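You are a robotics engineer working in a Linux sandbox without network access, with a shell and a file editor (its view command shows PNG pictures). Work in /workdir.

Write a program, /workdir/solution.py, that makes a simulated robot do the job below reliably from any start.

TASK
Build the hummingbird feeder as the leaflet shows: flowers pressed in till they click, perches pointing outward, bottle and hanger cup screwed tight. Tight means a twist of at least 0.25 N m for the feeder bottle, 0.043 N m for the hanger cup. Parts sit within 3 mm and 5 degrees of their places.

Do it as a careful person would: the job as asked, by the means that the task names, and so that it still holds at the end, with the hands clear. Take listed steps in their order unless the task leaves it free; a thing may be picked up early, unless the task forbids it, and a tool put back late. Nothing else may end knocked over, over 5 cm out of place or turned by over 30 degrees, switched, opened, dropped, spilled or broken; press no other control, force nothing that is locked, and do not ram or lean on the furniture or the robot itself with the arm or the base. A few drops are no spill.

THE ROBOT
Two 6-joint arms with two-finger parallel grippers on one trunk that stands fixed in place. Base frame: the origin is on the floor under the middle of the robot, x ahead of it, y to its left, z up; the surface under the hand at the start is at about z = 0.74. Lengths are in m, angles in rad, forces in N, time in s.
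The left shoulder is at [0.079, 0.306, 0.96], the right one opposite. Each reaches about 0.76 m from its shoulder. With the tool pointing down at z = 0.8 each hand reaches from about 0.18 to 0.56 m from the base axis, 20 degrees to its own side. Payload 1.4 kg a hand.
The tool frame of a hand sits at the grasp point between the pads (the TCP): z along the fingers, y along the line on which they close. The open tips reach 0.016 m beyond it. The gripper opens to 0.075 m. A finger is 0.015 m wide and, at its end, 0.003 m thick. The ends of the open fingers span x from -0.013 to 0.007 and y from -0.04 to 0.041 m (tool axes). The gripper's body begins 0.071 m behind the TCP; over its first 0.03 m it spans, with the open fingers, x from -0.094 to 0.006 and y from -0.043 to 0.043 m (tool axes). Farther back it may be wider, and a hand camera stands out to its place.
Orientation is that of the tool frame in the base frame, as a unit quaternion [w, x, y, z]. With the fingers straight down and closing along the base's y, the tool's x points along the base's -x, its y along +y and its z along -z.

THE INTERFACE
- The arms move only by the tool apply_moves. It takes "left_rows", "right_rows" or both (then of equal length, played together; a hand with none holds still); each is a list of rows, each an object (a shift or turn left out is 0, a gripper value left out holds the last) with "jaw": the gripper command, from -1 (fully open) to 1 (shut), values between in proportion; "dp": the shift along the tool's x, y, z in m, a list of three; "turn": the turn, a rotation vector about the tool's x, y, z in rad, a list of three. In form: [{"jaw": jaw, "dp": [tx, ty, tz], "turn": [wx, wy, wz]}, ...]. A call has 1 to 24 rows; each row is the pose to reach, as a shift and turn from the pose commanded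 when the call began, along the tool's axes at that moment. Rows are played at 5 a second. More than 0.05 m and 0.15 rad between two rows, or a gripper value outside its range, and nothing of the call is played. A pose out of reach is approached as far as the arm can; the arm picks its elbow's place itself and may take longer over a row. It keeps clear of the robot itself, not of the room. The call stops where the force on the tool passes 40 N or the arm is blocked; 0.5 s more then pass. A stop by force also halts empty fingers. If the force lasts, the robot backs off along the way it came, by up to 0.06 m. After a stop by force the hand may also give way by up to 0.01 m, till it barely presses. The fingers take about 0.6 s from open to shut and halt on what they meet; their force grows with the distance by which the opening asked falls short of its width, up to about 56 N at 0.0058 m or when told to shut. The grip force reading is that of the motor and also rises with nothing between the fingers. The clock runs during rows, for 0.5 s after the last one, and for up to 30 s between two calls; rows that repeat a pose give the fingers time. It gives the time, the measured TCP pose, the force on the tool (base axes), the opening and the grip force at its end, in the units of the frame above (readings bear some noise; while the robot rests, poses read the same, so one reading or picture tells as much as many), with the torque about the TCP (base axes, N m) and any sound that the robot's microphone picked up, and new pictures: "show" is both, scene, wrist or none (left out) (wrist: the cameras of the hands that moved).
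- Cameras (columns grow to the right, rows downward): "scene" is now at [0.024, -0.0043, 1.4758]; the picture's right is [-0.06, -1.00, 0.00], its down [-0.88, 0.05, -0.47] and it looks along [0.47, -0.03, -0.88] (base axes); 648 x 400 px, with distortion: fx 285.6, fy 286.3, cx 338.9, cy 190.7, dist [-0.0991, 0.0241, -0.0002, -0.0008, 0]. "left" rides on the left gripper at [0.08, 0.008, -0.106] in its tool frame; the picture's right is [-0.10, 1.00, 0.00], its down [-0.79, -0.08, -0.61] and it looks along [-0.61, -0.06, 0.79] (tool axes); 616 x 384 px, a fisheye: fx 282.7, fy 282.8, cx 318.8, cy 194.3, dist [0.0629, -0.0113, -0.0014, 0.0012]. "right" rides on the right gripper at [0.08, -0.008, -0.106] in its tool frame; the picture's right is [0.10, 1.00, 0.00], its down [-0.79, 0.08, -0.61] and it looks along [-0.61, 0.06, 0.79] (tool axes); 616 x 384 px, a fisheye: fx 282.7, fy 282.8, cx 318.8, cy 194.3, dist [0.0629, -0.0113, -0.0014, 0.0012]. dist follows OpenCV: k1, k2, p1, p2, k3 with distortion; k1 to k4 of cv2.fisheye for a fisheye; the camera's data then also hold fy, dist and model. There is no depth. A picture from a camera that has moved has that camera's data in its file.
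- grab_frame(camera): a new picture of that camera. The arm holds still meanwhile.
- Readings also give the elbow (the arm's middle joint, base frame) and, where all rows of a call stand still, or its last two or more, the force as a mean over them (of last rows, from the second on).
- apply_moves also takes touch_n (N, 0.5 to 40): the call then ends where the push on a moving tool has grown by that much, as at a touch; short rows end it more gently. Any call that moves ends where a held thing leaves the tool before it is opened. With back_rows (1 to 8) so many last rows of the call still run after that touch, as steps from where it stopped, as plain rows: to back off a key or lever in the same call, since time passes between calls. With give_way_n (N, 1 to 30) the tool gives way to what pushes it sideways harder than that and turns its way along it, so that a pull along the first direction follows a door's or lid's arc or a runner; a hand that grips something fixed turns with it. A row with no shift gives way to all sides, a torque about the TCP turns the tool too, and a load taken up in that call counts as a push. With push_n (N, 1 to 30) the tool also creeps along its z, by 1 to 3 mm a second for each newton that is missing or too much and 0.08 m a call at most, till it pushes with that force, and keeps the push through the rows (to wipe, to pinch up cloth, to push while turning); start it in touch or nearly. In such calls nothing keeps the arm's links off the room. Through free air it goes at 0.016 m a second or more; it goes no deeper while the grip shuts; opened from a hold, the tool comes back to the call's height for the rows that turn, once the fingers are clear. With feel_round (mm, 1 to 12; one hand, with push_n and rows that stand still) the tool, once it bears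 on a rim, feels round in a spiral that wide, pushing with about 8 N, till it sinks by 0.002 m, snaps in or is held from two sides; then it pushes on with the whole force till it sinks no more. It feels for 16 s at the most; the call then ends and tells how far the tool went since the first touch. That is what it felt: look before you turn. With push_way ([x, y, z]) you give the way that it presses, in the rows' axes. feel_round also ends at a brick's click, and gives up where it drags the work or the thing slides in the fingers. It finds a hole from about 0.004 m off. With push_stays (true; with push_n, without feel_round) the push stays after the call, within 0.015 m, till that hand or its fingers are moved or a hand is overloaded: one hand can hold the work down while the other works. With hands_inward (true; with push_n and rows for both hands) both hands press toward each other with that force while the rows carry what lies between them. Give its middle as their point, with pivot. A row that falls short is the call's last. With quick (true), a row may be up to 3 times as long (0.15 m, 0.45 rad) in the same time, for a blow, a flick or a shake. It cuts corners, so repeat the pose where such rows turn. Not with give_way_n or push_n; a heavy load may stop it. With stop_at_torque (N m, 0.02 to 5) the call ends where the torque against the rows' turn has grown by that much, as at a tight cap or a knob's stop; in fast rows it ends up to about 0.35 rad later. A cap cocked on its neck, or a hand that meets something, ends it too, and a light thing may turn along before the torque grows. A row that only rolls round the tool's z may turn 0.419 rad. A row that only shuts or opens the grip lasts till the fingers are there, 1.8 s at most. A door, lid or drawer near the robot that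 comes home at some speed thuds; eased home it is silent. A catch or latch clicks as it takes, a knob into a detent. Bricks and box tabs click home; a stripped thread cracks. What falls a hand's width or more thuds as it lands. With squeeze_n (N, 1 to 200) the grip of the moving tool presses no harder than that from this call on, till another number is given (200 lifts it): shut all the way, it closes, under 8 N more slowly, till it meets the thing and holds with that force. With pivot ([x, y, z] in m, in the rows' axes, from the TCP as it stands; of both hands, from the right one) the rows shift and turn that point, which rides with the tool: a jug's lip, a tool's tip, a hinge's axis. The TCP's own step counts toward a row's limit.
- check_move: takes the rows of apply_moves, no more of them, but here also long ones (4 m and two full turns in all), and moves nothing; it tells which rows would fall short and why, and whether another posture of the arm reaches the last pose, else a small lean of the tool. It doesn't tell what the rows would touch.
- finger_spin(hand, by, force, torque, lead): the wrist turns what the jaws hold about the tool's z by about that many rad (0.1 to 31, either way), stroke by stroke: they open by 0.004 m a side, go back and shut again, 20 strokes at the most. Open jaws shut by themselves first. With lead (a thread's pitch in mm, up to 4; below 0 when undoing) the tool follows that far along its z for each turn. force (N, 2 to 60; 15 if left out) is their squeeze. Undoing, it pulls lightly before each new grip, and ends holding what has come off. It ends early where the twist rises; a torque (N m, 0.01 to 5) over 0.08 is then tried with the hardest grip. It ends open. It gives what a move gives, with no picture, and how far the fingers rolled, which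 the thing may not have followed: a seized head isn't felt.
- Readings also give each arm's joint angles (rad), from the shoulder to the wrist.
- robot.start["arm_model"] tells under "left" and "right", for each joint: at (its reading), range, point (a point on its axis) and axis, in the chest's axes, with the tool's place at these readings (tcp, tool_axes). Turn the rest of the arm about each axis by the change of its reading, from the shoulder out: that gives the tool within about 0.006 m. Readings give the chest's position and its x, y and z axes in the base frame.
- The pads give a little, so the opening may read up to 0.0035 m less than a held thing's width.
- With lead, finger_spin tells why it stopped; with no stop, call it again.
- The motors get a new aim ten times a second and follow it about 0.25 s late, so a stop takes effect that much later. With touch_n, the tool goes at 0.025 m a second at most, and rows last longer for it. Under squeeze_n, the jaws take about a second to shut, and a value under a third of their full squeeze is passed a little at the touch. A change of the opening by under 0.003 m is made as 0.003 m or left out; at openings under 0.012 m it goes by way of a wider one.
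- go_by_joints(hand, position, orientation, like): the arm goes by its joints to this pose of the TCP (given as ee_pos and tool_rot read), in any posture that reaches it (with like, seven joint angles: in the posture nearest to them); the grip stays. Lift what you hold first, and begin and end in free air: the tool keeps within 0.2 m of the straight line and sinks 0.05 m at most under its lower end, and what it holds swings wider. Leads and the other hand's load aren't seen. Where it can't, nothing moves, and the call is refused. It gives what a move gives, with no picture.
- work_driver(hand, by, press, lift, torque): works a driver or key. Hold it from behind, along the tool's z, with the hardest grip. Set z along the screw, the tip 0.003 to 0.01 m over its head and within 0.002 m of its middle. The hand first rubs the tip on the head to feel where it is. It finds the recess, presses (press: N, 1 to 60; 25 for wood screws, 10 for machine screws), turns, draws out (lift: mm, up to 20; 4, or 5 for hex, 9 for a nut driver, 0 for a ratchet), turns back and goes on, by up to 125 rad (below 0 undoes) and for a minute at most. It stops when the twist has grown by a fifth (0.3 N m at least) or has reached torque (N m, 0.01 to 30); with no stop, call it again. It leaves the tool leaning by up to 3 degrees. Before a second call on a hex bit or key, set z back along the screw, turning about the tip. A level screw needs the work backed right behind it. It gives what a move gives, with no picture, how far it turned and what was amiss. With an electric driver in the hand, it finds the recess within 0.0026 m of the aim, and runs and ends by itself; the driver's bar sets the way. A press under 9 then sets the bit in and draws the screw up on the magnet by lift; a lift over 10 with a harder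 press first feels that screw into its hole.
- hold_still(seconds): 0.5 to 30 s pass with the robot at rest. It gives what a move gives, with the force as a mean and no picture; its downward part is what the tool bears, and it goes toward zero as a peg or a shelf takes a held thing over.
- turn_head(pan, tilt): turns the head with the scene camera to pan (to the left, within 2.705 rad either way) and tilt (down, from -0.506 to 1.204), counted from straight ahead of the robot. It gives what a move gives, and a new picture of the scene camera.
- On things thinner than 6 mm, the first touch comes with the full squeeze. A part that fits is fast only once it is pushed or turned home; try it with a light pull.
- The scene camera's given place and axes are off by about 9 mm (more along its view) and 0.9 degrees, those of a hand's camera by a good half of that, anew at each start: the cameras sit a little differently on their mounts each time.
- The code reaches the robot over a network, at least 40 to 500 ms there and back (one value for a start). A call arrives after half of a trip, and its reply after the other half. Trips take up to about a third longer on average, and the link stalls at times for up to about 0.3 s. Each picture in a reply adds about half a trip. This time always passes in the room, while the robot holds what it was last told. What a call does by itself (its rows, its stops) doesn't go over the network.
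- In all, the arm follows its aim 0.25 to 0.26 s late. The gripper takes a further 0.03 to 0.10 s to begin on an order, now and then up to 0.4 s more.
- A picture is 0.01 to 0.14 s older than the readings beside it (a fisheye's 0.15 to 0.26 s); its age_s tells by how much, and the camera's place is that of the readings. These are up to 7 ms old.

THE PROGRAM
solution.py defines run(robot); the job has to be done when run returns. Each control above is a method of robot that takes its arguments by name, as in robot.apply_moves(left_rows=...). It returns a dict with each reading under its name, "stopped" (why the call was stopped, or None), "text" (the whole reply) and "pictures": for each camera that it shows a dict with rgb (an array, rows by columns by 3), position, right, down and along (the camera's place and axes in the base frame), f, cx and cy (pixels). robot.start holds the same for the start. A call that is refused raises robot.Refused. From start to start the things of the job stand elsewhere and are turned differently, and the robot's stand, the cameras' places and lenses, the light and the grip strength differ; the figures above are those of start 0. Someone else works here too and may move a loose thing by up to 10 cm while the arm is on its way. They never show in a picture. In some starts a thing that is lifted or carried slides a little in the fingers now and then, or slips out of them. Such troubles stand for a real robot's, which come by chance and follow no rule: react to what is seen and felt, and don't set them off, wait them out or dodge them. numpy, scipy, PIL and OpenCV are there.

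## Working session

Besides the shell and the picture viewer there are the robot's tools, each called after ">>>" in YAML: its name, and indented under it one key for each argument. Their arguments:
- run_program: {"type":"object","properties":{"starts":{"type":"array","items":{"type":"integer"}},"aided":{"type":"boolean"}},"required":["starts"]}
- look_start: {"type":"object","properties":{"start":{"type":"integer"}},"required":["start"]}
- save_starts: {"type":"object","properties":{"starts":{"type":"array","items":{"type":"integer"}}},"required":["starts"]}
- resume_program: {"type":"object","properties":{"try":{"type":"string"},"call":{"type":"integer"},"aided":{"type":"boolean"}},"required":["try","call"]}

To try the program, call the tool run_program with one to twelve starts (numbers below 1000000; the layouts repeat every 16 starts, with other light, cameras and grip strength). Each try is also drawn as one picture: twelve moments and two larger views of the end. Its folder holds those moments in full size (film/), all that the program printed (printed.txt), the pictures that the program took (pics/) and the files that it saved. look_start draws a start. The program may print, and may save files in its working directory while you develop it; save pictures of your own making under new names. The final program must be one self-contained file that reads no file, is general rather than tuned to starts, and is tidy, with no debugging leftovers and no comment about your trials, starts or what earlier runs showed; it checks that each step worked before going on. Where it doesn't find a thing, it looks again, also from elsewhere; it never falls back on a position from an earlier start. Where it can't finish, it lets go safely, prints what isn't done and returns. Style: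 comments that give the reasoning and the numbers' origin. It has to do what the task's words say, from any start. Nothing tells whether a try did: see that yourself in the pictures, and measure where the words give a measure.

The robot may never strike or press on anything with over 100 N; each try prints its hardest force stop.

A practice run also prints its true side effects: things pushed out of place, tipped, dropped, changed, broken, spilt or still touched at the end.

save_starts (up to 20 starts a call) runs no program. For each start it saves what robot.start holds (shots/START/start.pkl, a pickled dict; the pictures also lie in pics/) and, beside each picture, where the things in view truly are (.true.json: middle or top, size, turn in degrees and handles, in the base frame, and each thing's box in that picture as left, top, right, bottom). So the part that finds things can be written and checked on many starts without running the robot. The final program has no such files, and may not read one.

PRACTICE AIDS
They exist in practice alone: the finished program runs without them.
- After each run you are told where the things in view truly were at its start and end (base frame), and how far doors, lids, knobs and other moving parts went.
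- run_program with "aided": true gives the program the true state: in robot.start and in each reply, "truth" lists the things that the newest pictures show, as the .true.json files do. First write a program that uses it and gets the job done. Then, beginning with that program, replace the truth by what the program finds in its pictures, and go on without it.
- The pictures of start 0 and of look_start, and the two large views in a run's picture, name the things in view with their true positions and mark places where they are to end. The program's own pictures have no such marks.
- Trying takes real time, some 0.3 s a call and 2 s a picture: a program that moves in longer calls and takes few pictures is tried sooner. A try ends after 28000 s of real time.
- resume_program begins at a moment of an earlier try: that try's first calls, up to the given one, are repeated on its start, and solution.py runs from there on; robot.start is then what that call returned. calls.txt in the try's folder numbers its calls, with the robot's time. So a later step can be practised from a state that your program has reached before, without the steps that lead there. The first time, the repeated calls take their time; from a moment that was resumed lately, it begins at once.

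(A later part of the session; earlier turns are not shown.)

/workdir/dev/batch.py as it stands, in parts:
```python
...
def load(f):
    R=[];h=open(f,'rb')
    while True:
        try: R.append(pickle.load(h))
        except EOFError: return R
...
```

```bash
cd /workdir; grep -E "settle" runs/033_start11/log.txt | cut -c1-200; python3 - <<'EOF'
import pickle,numpy as np
np.set_printoptions(precision=4,suppress=True,linewidth=200)
f=open('/workdir/runs/033_start11/fr.pkl','rb')
while True:
    try: r=pickle.load(f)
    except EOFError: break
    if 1261<=r['n']<=1274: print(r['n'],len(r['aims']),'q',r['q'],'lag',(r['aims'][-1]-r['q'])*1e3,r['F'])
EOF
```

```text
[1233] settle l ok 1 [2.1 -1.1 -4.9 mm 0.2 0.1 0.3 deg] -> [0.6 0.6 -0.3 mm -0.3 -0.2 0.1 deg]
[1242] settle l ok 0 [0.0 0.6 -0.5 mm 0.1 0.0 1.7 deg] -> [0.0 0.6 -0.5 mm 0.1 0.0 1.7 deg]
[1256] settle l NO 5 [0.2 2.0 -0.4 mm 0.0 0.2 1.8 deg] -> [0.5 -0.1 -1.2 mm 0.2 0.7 4.2 deg]
[1270] settle l NO 5 [-0.5 2.7 -1.3 mm -0.1 0.2 2.5 deg] -> [0.1 3.4 1.4 mm -0.6 1.5 6.1 deg]
[1284] settle l NO 5 [0.8 2.8 0.6 mm -0.1 0.4 2.1 deg] -> [1.5 -1.6 -4.3 mm 1.4 1.7 5.6 deg]
[1298] settle l NO 5 [-0.0 2.0 -5.7 mm 0.1 0.1 2.1 deg] -> [-0.2 1.1 -0.0 mm -0.2 1.0 5.2 deg]
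[1312] settle l NO 5 [1.0 2.8 -0.7 mm -0.0 0.3 2.3 deg] -> [-0.2 0.5 -1.0 mm 0.3 1.2 5.9 deg]
[1326] settle l NO 5 [0.8 1.6 -2.2 mm 0.2 0.1 2.4 deg] -> [-0.6 1.3 0.1 mm -0.1 1.2 5.8 deg]
[1340] settle l NO 5 [-0.8 1.6 -1.2 mm 0.1 0.1 2.2 deg] -> [-0.3 4.3 2.1 mm -0.4 1.1 5.9 deg]
1261 9 q [0.609  0.7699 0.9632 1.3772 1.5321 0.5913] lag [ 10.9924  18.9972  15.3895 -14.6726  10.8554 -42.4337] [-0.1, 1.4, 0.4]
1263 2 q [0.6046 0.7688 0.9622 1.3817 1.5321 0.6158] lag [  5.6362  -0.1474   1.882   -5.3323   0.0786 -23.6937] [-1.5, 0.7, 0.0]
1264 1 q [0.6056 0.771  0.9515 1.3826 1.5324 0.6247] lag [  4.6264  -2.3967  12.5901  -6.255   -0.2458 -32.6113] [0.1, 0.3, -0.4]
1265 15 q [0.5602 0.5254 1.358  1.2057 1.5253 1.7721] lag [  1.9896 -14.502    8.8007  -4.0279   1.4003 -37.4895] [1.5, -1.1, -0.9]
1266 3 q [0.5593 0.5146 1.3702 1.2115 1.53   1.7925] lag [  2.1591  -7.5225   1.5822   7.4132   4.0807 -35.2575] [1.7, 0.0, -0.8]
1267 3 q [0.5638 0.5152 1.3699 1.2056 1.5321 1.8064] lag [  5.829   -1.9193 -10.5773  -5.4359   6.1082 -31.0909] [0.7, 0.2, -1.1]
1268 3 q [0.5709 0.5124 1.3673 1.2098 1.5379 1.82  ] lag [  3.7795 -12.2151   3.4777   4.576    2.679  -33.9602] [1.1, -0.7, -1.5]
1269 3 q [0.5747 0.5127 1.3753 1.2103 1.5408 1.8308] lag [  4.1675  -1.6132   4.2731  -1.3298   6.1908 -33.024 ] [1.5, 0.2, 0.7]
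1270 3 q [0.5743 0.5119 1.3639 1.2102 1.5499 1.8449] lag [  1.7059 -14.1296   0.2019 -10.0595   0.4298 -37.6179] [-0.6, 0.6, -0.6]
1271 2 q [0.5739 0.5126 1.3643 1.2098 1.5499 1.8727] lag [  1.7241  -2.0789   0.4222  -0.459    0.0952 -26.9737] [-0.1, -0.3, 0.2]
1272 1 q [0.5733 0.5115 1.3648 1.2176 1.5481 1.8799] lag [  2.2312  -1.0275  -0.0007  -8.2394   1.8187 -34.2292] [-0.9, 0.1, 0.6]
1273 5 q [0.5734 0.513  1.3649 1.2221 1.5498 1.9076] lag [  1.3894  14.4891  12.4035  -0.3611  12.4629 -26.9589] [-1.4, 0.1, 2.6]
1274 10 q [0.5653 0.654  1.15   1.2991 1.5199 1.1639] lag [  8.0171  22.9272   6.0347  -2.564   14.3964 -45.6076] [0.1, 1.0, 4.0]
```

```bash
cd /workdir; python3 - <<'EOF'
import pickle,numpy as np
np.set_printoptions(precision=4,suppress=True,linewidth=200)
f=open('/workdir/runs/033_start11/fr.pkl','rb')
while True:
    try: r=pickle.load(f)
    except EOFError: break
    if r['n']<=1260 or r['n']>1338: print(r['n'],len(r['aims']),'q',r['q'],'lag',((r['aims'][-1]-r['q'])*1e3).round(1),r['F'])
EOF
grep -n "apply_moves\|REFUSED" runs/033_start11/log.txt | head; sed -n 1236,1242p runs/033_start11/calls.txt
```

```text
1231 2 q [0.5581 0.5259 1.3714 1.1951 1.5223 1.7264] lag [ 1.7 -2.9  3.5 -3.9 -0.4  0.8] [-2.0, 0.9, -0.4]
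1232 1 q [0.5583 0.5258 1.3714 1.1952 1.5222 1.7265] lag [ 1.5 -2.7  3.5 -4.  -0.3  0.8] [-1.6, 0.1, -0.5]
1233 3 q [0.5637 0.5241 1.3563 1.2033 1.5182 1.724 ] lag [  4.6 -19.3   0.7  -0.2  -5.4   3.3] [-1.4, 1.2, -0.7]
1234 2 q [0.5622 0.5248 1.354  1.2042 1.5185 1.724 ] lag [ 2.8 -2.1  3.2 -1.8 -0.3  0.8] [0.3, 0.3, 0.3]
1235 1 q [0.5604 0.5247 1.3532 1.2081 1.5174 1.7242] lag [ 4.5 -2.   4.  -5.7  0.8  0.6] [-0.8, 0.5, -0.5]
1236 5 q [0.5606 0.5271 1.3526 1.2105 1.52   1.7239] lag [ 1.3 13.5 12.8 -0.3 13.3  1.1] [-2.1, 1.7, 2.7]
1237 9 q [0.575  0.6563 1.148  1.2996 1.5257 1.1209] lag [ 7.5 22.   9.6 -5.9 12.6 -2.9] [-0.9, 1.9, 2.9]
1238 9 q [0.6105 0.7586 0.9758 1.3771 1.5296 0.5877] lag [ 10.2  30.4  -4.9  -6.6  12.8 -39. ] [-1.3, 1.3, 2.7]
1240 2 q [0.6097 0.7607 0.9685 1.3858 1.5291 0.6069] lag [  2.   -3.4   8.2  -9.6   0.5 -18.3] [0.1, 0.2, 0.6]
1241 1 q [0.6096 0.7612 0.967  1.3858 1.5309 0.6134] lag [  2.1  -4.    9.8  -9.6  -1.2 -24.8] [0.2, -0.2, 0.0]
1242 15 q [0.5585 0.5219 1.3606 1.2097 1.5225 1.7557] lag [  4.6 -10.8   2.5  -3.1   2.8 -24.5] [1.3, -1.1, 0.5]
1243 2 q [0.5585 0.5225 1.3613 1.2096 1.5242 1.7797] lag [  1.3  -1.9   0.2  -0.8  -1.7 -23.2] [0.3, -0.4, -0.1]
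1244 1 q [0.5575 0.5222 1.3616 1.2117 1.5238 1.7869] lag [  2.3  -1.6  -0.1  -2.8  -1.2 -30.4] [0.7, -0.5, 0.7]
1245 5 q [0.5564 0.5222 1.3631 1.2149 1.5253 1.8029] lag [  2.5  15.8  10.8  -0.6  14.4 -15.2] [-1.1, 0.8, 3.2]
1246 9 q [0.5657 0.6473 1.1682 1.2826 1.5249 1.1612] lag [ 12.7  29.7  -4.6   6.3   9.4 -43.1] [0.1, -0.1, 2.8]
1247 9 q [0.6075 0.7632 0.9722 1.3674 1.5337 0.5901] lag [ 12.5  26.    4.1  -2.7   9.3 -41.3] [-0.2, 1.0, 2.4]
1249 2 q [0.6039 0.7619 0.9719 1.3715 1.5341 0.611 ] lag [  4.8   0.    1.2  -5.   -0.4 -20. ] [-1.6, 1.4, -0.6]
1250 1 q [0.6038 0.7646 0.9583 1.3748 1.5345 0.6129] lag [  4.9  -2.8  14.9  -8.4  -0.8 -21.9] [-0.7, 0.2, 0.5]
1251 15 q [0.5588 0.5255 1.3543 1.211  1.5255 1.7583] lag [  4.  -15.6  10.9  -6.7   0.9 -25.6] [0.2, -0.2, 0.3]
1252 3 q [0.5556 0.5246 1.3582 1.2179 1.518  1.7697] lag [  4.5  -0.4  -2.9   6.2  -2.7 -24.3] [-1.0, 0.1, -0.3]
1253 3 q [0.5593 0.5237 1.3559 1.2114 1.5233 1.78  ] lag [  5.7 -13.3   3.2  -3.2   4.6 -24.4] [1.2, -0.6, 0.0]
1254 3 q [0.5631 0.5165 1.3739 1.2134 1.5252 1.7891] lag [  7.   -8.   -4.1   9.    7.1 -25.5] [1.6, -0.5, 0.3]
1255 3 q [0.5649 0.5148 1.3648 1.2038 1.5292 1.7978] lag [  8.1 -12.4  -5.   -4.    5.  -25.2] [0.7, 0.1, 0.5]
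1256 3 q [0.5686 0.5151 1.3717 1.2096 1.5339 1.805 ] lag [  6.2  -1.7   7.7   5.2   4.3 -26.4] [1.3, -0.9, 0.4]
1257 2 q [0.5679 0.5146 1.3733 1.2095 1.5357 1.8292] lag [  2.   -0.8  -0.6  -0.7  -1.8 -23.4] [0.2, 0.5, -0.2]
1258 1 q [0.5671 0.515  1.3722 1.2102 1.5356 1.8379] lag [  2.7  -1.2   0.4  -1.5  -1.7 -32.1] [0.7, 0.4, 0.8]
1259 5 q [0.5677 0.5149 1.3738 1.2107 1.5379 1.8603] lag [  0.9  16.   10.8   2.8  12.7 -21.5] [0.1, 0.4, 4.1]
1260 9 q [0.5675 0.6481 1.1694 1.2831 1.5218 1.1591] lag [ 10.9  28.8  -3.8   3.9  12.5 -40.8] [-0.1, -0.1, 3.0]
1339 3 q [0.5702 0.5165 1.3648 1.2223 1.5384 1.8272] lag [  2.6  -0.7   9.    0.8   6.2 -32. ] [1.3, -0.1, 0.5]
1340 3 q [0.5721 0.5168 1.3543 1.2153 1.543  1.838 ] lag [  6.5  -1.7  -0.2  -5.3   5.  -33.8] [1.0, 0.1, 0.6]
1341 2 q [0.5725 0.5174 1.3542 1.218  1.5444 1.8711] lag [  0.8  -1.9   1.   -3.6  -1.4 -32.3] [-0.7, -0.7, -0.5]
1342 1 q [0.571  0.5168 1.3534 1.2256 1.5431 1.8762] lag [  2.3  -1.3   1.8 -11.2  -0.1 -37.4] [-0.1, 0.0, 0.3]
1343 5 q [0.5724 0.5175 1.3534 1.2275 1.5449 1.9006] lag [ -0.1   7.8   7.6  -0.1   6.4 -23.6] [-0.2, -0.2, -0.3]
1344 5 q [0.5489 0.5473 1.3109 1.2371 1.5322 1.604 ] lag [  3.8  29.1 -15.8   8.2  -8.  -59.1] [-1.4, 0.8, 0.5]
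1346 5 q [0.5494 0.5476 1.3101 1.2384 1.5373 1.6218] lag [  0.9  17.9  14.4  -1.4  13.  -16.9] [-0.3, -0.4, 4.9]
1347 4 q [0.5599 0.5946 1.2385 1.264  1.5309 1.424 ] lag [  9.6  25.   11.4  -3.9   0.7 -52.7] [-1.6, 0.9, 3.3]
1349 5 q [0.5584 0.595  1.239  1.2648 1.5359 1.4385] lag [  3.1  27.8  18.9  -5.5  22.1 -13.6] [-0.5, 0.7, 5.6]
1350 4 q [0.5632 0.6246 1.1937 1.2809 1.5274 1.269 ] lag [ 11.5  40.    8.2  -7.   12.9 -67.2] [-0.4, 1.9, 5.8]
1352 5 q [0.5604 0.6251 1.1935 1.2823 1.5312 1.2851] lag [  4.4  42.2  27.9 -14.5  36.1 -15.3] [0.9, 0.3, 9.5]
1353 4 q [0.5717 0.6614 1.1366 1.3042 1.5255 1.1102] lag [ 11.1  52.5  18.3 -19.1  26.6 -75.1] [-1.6, 1.1, 7.6]
1355 5 q [0.5694 0.6621 1.1369 1.3073 1.5275 1.1259] lag [  4.   56.9  35.4 -29.1  48.4 -14.9] [-0.3, 1.5, 10.4]
1356 4 q [0.5805 0.6927 1.0888 1.3249 1.5221 0.9491] lag [ 12.9  71.2  17.7 -30.3  41.3 -78.2] [-1.1, 1.5, 11.1]
1358 5 q [0.5764 0.6966 1.084  1.3293 1.525  0.9599] lag [  6.2  73.2  50.5 -50.1  59.5 -10. ] [0.2, 0.5, 14.9]
1360 5 q [0.5843 0.7239 1.0313 1.3603 1.5138 0.8426] lag [  21.7   92.6   33.1  -64.2   64.7 -133.9] [-0.3, -0.3, 1.8]
84:[1359] apply_moves: left hand out of reach, approached as far as the arm can: row 4 (row 4: the arm would meet the other arm; short by 0.0 m and 0.052 rad)
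1236 2356.0 s apply_moves
1237 2358.7 s apply_moves
1238 2361.3 s apply_moves
1239 2361.6 s grab_frame
1240 2365.0 s apply_moves
1241 2366.2 s apply_moves
1242 2370.1 s apply_moves
```

```bash
cd /workdir; grep -h -E "<take|heard|<hand_over" runs/0{14,17,18,19,20,21,24,31}*/log.txt | cut -c1-130 | head -60; grep -h -E ">grasp|>hand_over" runs/0{20,21,24,31}*/log.txt | cut -c1-170
```

```text
[126] <take width 45.2 grip off [0.0 -0.1 -0.5 mm -0.4 -0.3 0.1 deg]
[170] <take width 24.1 grip off [-0.5 -0.1 -0.6 mm 0.3 0.4 0.1 deg]
[195] apply_moves: heard: snap
[217] <take width 23.9 grip off [1.6 -0.3 -0.5 mm -1.0 -0.9 -0.6 deg]
[242] apply_moves: heard: snap
[288] <take width 23.6 grip off [1.0 0.3 0.3 mm 0.8 -1.3 -0.3 deg]
[321] apply_moves: heard: snap | stops so far: 1 | stopped in row 5 (left hand): the arm was blocked; the commanded pose is now th
[408] <take width 23.9 grip off [1.3 0.6 1.9 mm 4.4 -11.8 2.5 deg]
[287] <take width 23.8 grip off [-0.8 -0.3 1.4 mm -0.9 -0.4 0.8 deg]
[342] <take width 23.9 grip off [0.0 -0.3 -0.3 mm 0.7 -1.2 -0.2 deg]
[424] <take width 23.8 grip off [1.8 -0.2 0.9 mm -0.4 -1.8 -0.1 deg]
[456] apply_moves: heard: snap
[495] <take width 13.3 grip off [0.4 0.1 -0.2 mm 0.8 -0.5 0.2 deg]
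[538] <take width 13.3 grip off [-2.4 -0.0 1.3 mm 0.3 0.3 0.2 deg]
[591] <take width 13.5 grip off [-0.1 -0.2 0.0 mm -0.2 0.1 0.3 deg]
[613] <hand_over width 4.6 grip off [0.6 -0.4 -0.2 mm -0.1 0.3 -0.1 deg]
[636] <hand_over width 13.3 grip off [1.0 -0.1 0.5 mm -0.2 0.2 0.1 deg]
[728] <take width 55.3 grip off [0.5 0.6 -0.5 mm -0.1 -1.2 -0.2 deg]
[726] <take width 13.3 grip off [-3.5 -0.2 4.9 mm 0.5 -0.5 0.1 deg]
[745] <hand_over width 4.4 grip off [-0.8 0.0 -0.5 mm 1.2 0.3 -0.8 deg]
[765] <hand_over width 13.3 grip off [-0.9 -0.0 0.8 mm 0.5 0.1 -0.1 deg]
[812] <take width 54.9 grip off [1.0 0.2 -2.5 mm -0.4 -0.9 -0.2 deg]
[831] <hand_over width 54.9 grip off [1.5 1.8 -2.9 mm -0.0 -2.0 -0.1 deg]
[809] <take width 55.3 grip off [-0.7 0.6 -1.1 mm 0.3 -1.1 -0.6 deg]
[828] <hand_over width 55.3 grip off [0.3 -0.4 0.5 mm -0.3 -0.1 -0.2 deg]
[1069] <take width 45.4 grip off [-0.9 -0.3 -0.1 mm -0.2 0.1 -1.2 deg]
[1089] <hand_over width 45.2 grip off [-0.1 -0.2 1.0 mm -1.1 -1.7 -0.8 deg]
[287] >hand_over right k212 w7 at [-0.    -8.487  0.1  ] z [0.    0.866 0.5  ] at (336.7 103.9 107.7 | yaw -171.5 tilt 117.3)
[591] >hand_over right k160 w5 at [37.223 -6.223 25.   ] z [-0.707  0.707 -0.   ] at (338.3 -100.0 99.0 | yaw 169.9 tilt 118.4)
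[613] >hand_over left k60 w13 at [-0.666  0.    40.949] z [ 0.259  0.    -0.966] at (340.4 -101.8 98.7 | yaw 160.3 tilt 112.2)
[728] >hand_over right k462 w55 at [ -0.    0.  112.8] z [ 0.  0. -1.] at (422.3 -94.9 101.5 | yaw -83.5 tilt 118.2)
[700] >grasp right perch5 (231.8 -120.0 2.2 | yaw 139.9 tilt 36.5) k14 w13 at [-8.5    0.    30.278] z [ 0.966  0.    -0.259] open 29 tilt 33 c 2.2
[713] >grasp right perch5 (236.9 -122.7 4.2 | yaw 140.5 tilt 35.0) k16 w13 at [-7.621  0.    32.4  ] z [ 0.866  0.    -0.5  ] open 29 tilt 30 c 2.6
[726] >hand_over right k147 w5 at [28.722  8.5   25.   ] z [ 0.259 -0.966  0.   ] at (338.7 -100.0 98.9 | yaw 169.9 tilt 118.3)
[745] >hand_over left k63 w13 at [ 2.   0.  41.3] z [ 0.  0. -1.] at (342.4 97.2 90.5 | yaw 169.9 tilt 141.4)
[796] >grasp right bottle (213.8 -271.4 30.2 | yaw -10.5 tilt 89.4) k14 w55 at [-4.636  0.    51.242] z [ 0.966  0.    -0.259] open 71 tilt 15 c 0.1
[812] >hand_over right k144 w55 at [ 0.     4.157 47.6  ] z [-0.    -0.866  0.5  ] at (412.0 108.2 169.9 | yaw 111.0 tilt 100.0)
[831] >hand_over left k500 w55 at [ -0.   -0.  112.8] z [ 0.  0. -1.] at (420.6 101.0 155.5 | yaw -132.8 tilt 128.6)
[796] >grasp right bottle (213.8 -271.4 30.2 | yaw -107.1 tilt 89.4) k27 w55 at [ 4.8  0.  42. ] z [-1.  0. -0.] open 71 tilt 1 c 0.0
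[809] >hand_over right k566 w55 at [ -0.   -0.  112.8] z [ 0.  0. -1.] at (423.3 -96.3 101.7 | yaw -83.7 tilt 118.1)
[1055] >grasp right cup (294.4 -268.4 24.5 | yaw -38.5 tilt 89.9) k13 w45 at [-8.8  0.  24. ] z [1. 0. 0.] open 61 tilt 1 c 0.0
[1069] >hand_over right k168 w45 at [-0.  -0.  32.8] z [ 0.  0. -1.] at (342.6 -96.5 157.8 | yaw 112.5 tilt 136.8)
```

```bash
cd /workdir; cat dev/t7.py; cat dev/build.py; python3 - <<'EOF'
import collections
c=collections.Counter(l.split()[-1] for l in open('/workdir/runs/033_start11/calls.txt') if l.strip())
print(c)
EOF
head -3 runs/033_start11/calls.txt
```

```text
from wrap import *
import wrap,glob
def why(job,th):
    g=th.kind.grips;print(nm(th),ps(th.pose()),'mid',th.middle())
    for arm in job.arms:
        poses=th.pose()@g.poses
        Q=arm.solve(np.concatenate([along(poses,[0,.012,BACK]),(shift(z=LIFT)@poses)[:,None]],1));lw=leeway(Q).min(-1);out=[]
        for k in np.flatnonzero(lw>-.0):
            op=min(g.widths[k]+.009,.075);c,r=arm_spheres(arm.joints.frames(Q[k]),op)
            cl=job.clearance(c,r,[th],.02).min();rf=from_refusal(arm,Q[k],op).min(-1)+SHY
            if cl>-.002: out.append((rf,cl,lw[k],k))
        for rf,cl,l,k in sorted(out,reverse=True)[:5]: print('  ',arm.side,'deck %.0f clear %.1f lee %.2f'%(rf*1e3,cl*1e3,l),gr(th,k),'tool z',poses[k][:3,2],'x',poses[k][:3,0])
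if __name__=='__main__':
  for f in sys.argv[1:]:
    job=restore(f,Job);job.wary=.008
    for th in job.things[1:10]:
        if th.parent is None and th.known and min(job.picks(a,th)[0].min() for a in job.arms)>99: why(job,th)
import glob,os
def source(): return ''.join(open(f).read() for f in sorted(glob.glob('/workdir/dev/src/*.py'))).rstrip()+'\n'
def build():
    s=source();p='/workdir/dev/sol.py'
    if not os.path.exists(p) or open(p).read()!=s: open(p,'w').write(s)
build()
Counter({'apply_moves': 1010, 'grab_frame': 250, 'check_move': 98, 'turn_head': 1, 'go_by_joints': 1})
1 1.3 s turn_head
2 4.7 s apply_moves
3 7.7 s apply_moves
```

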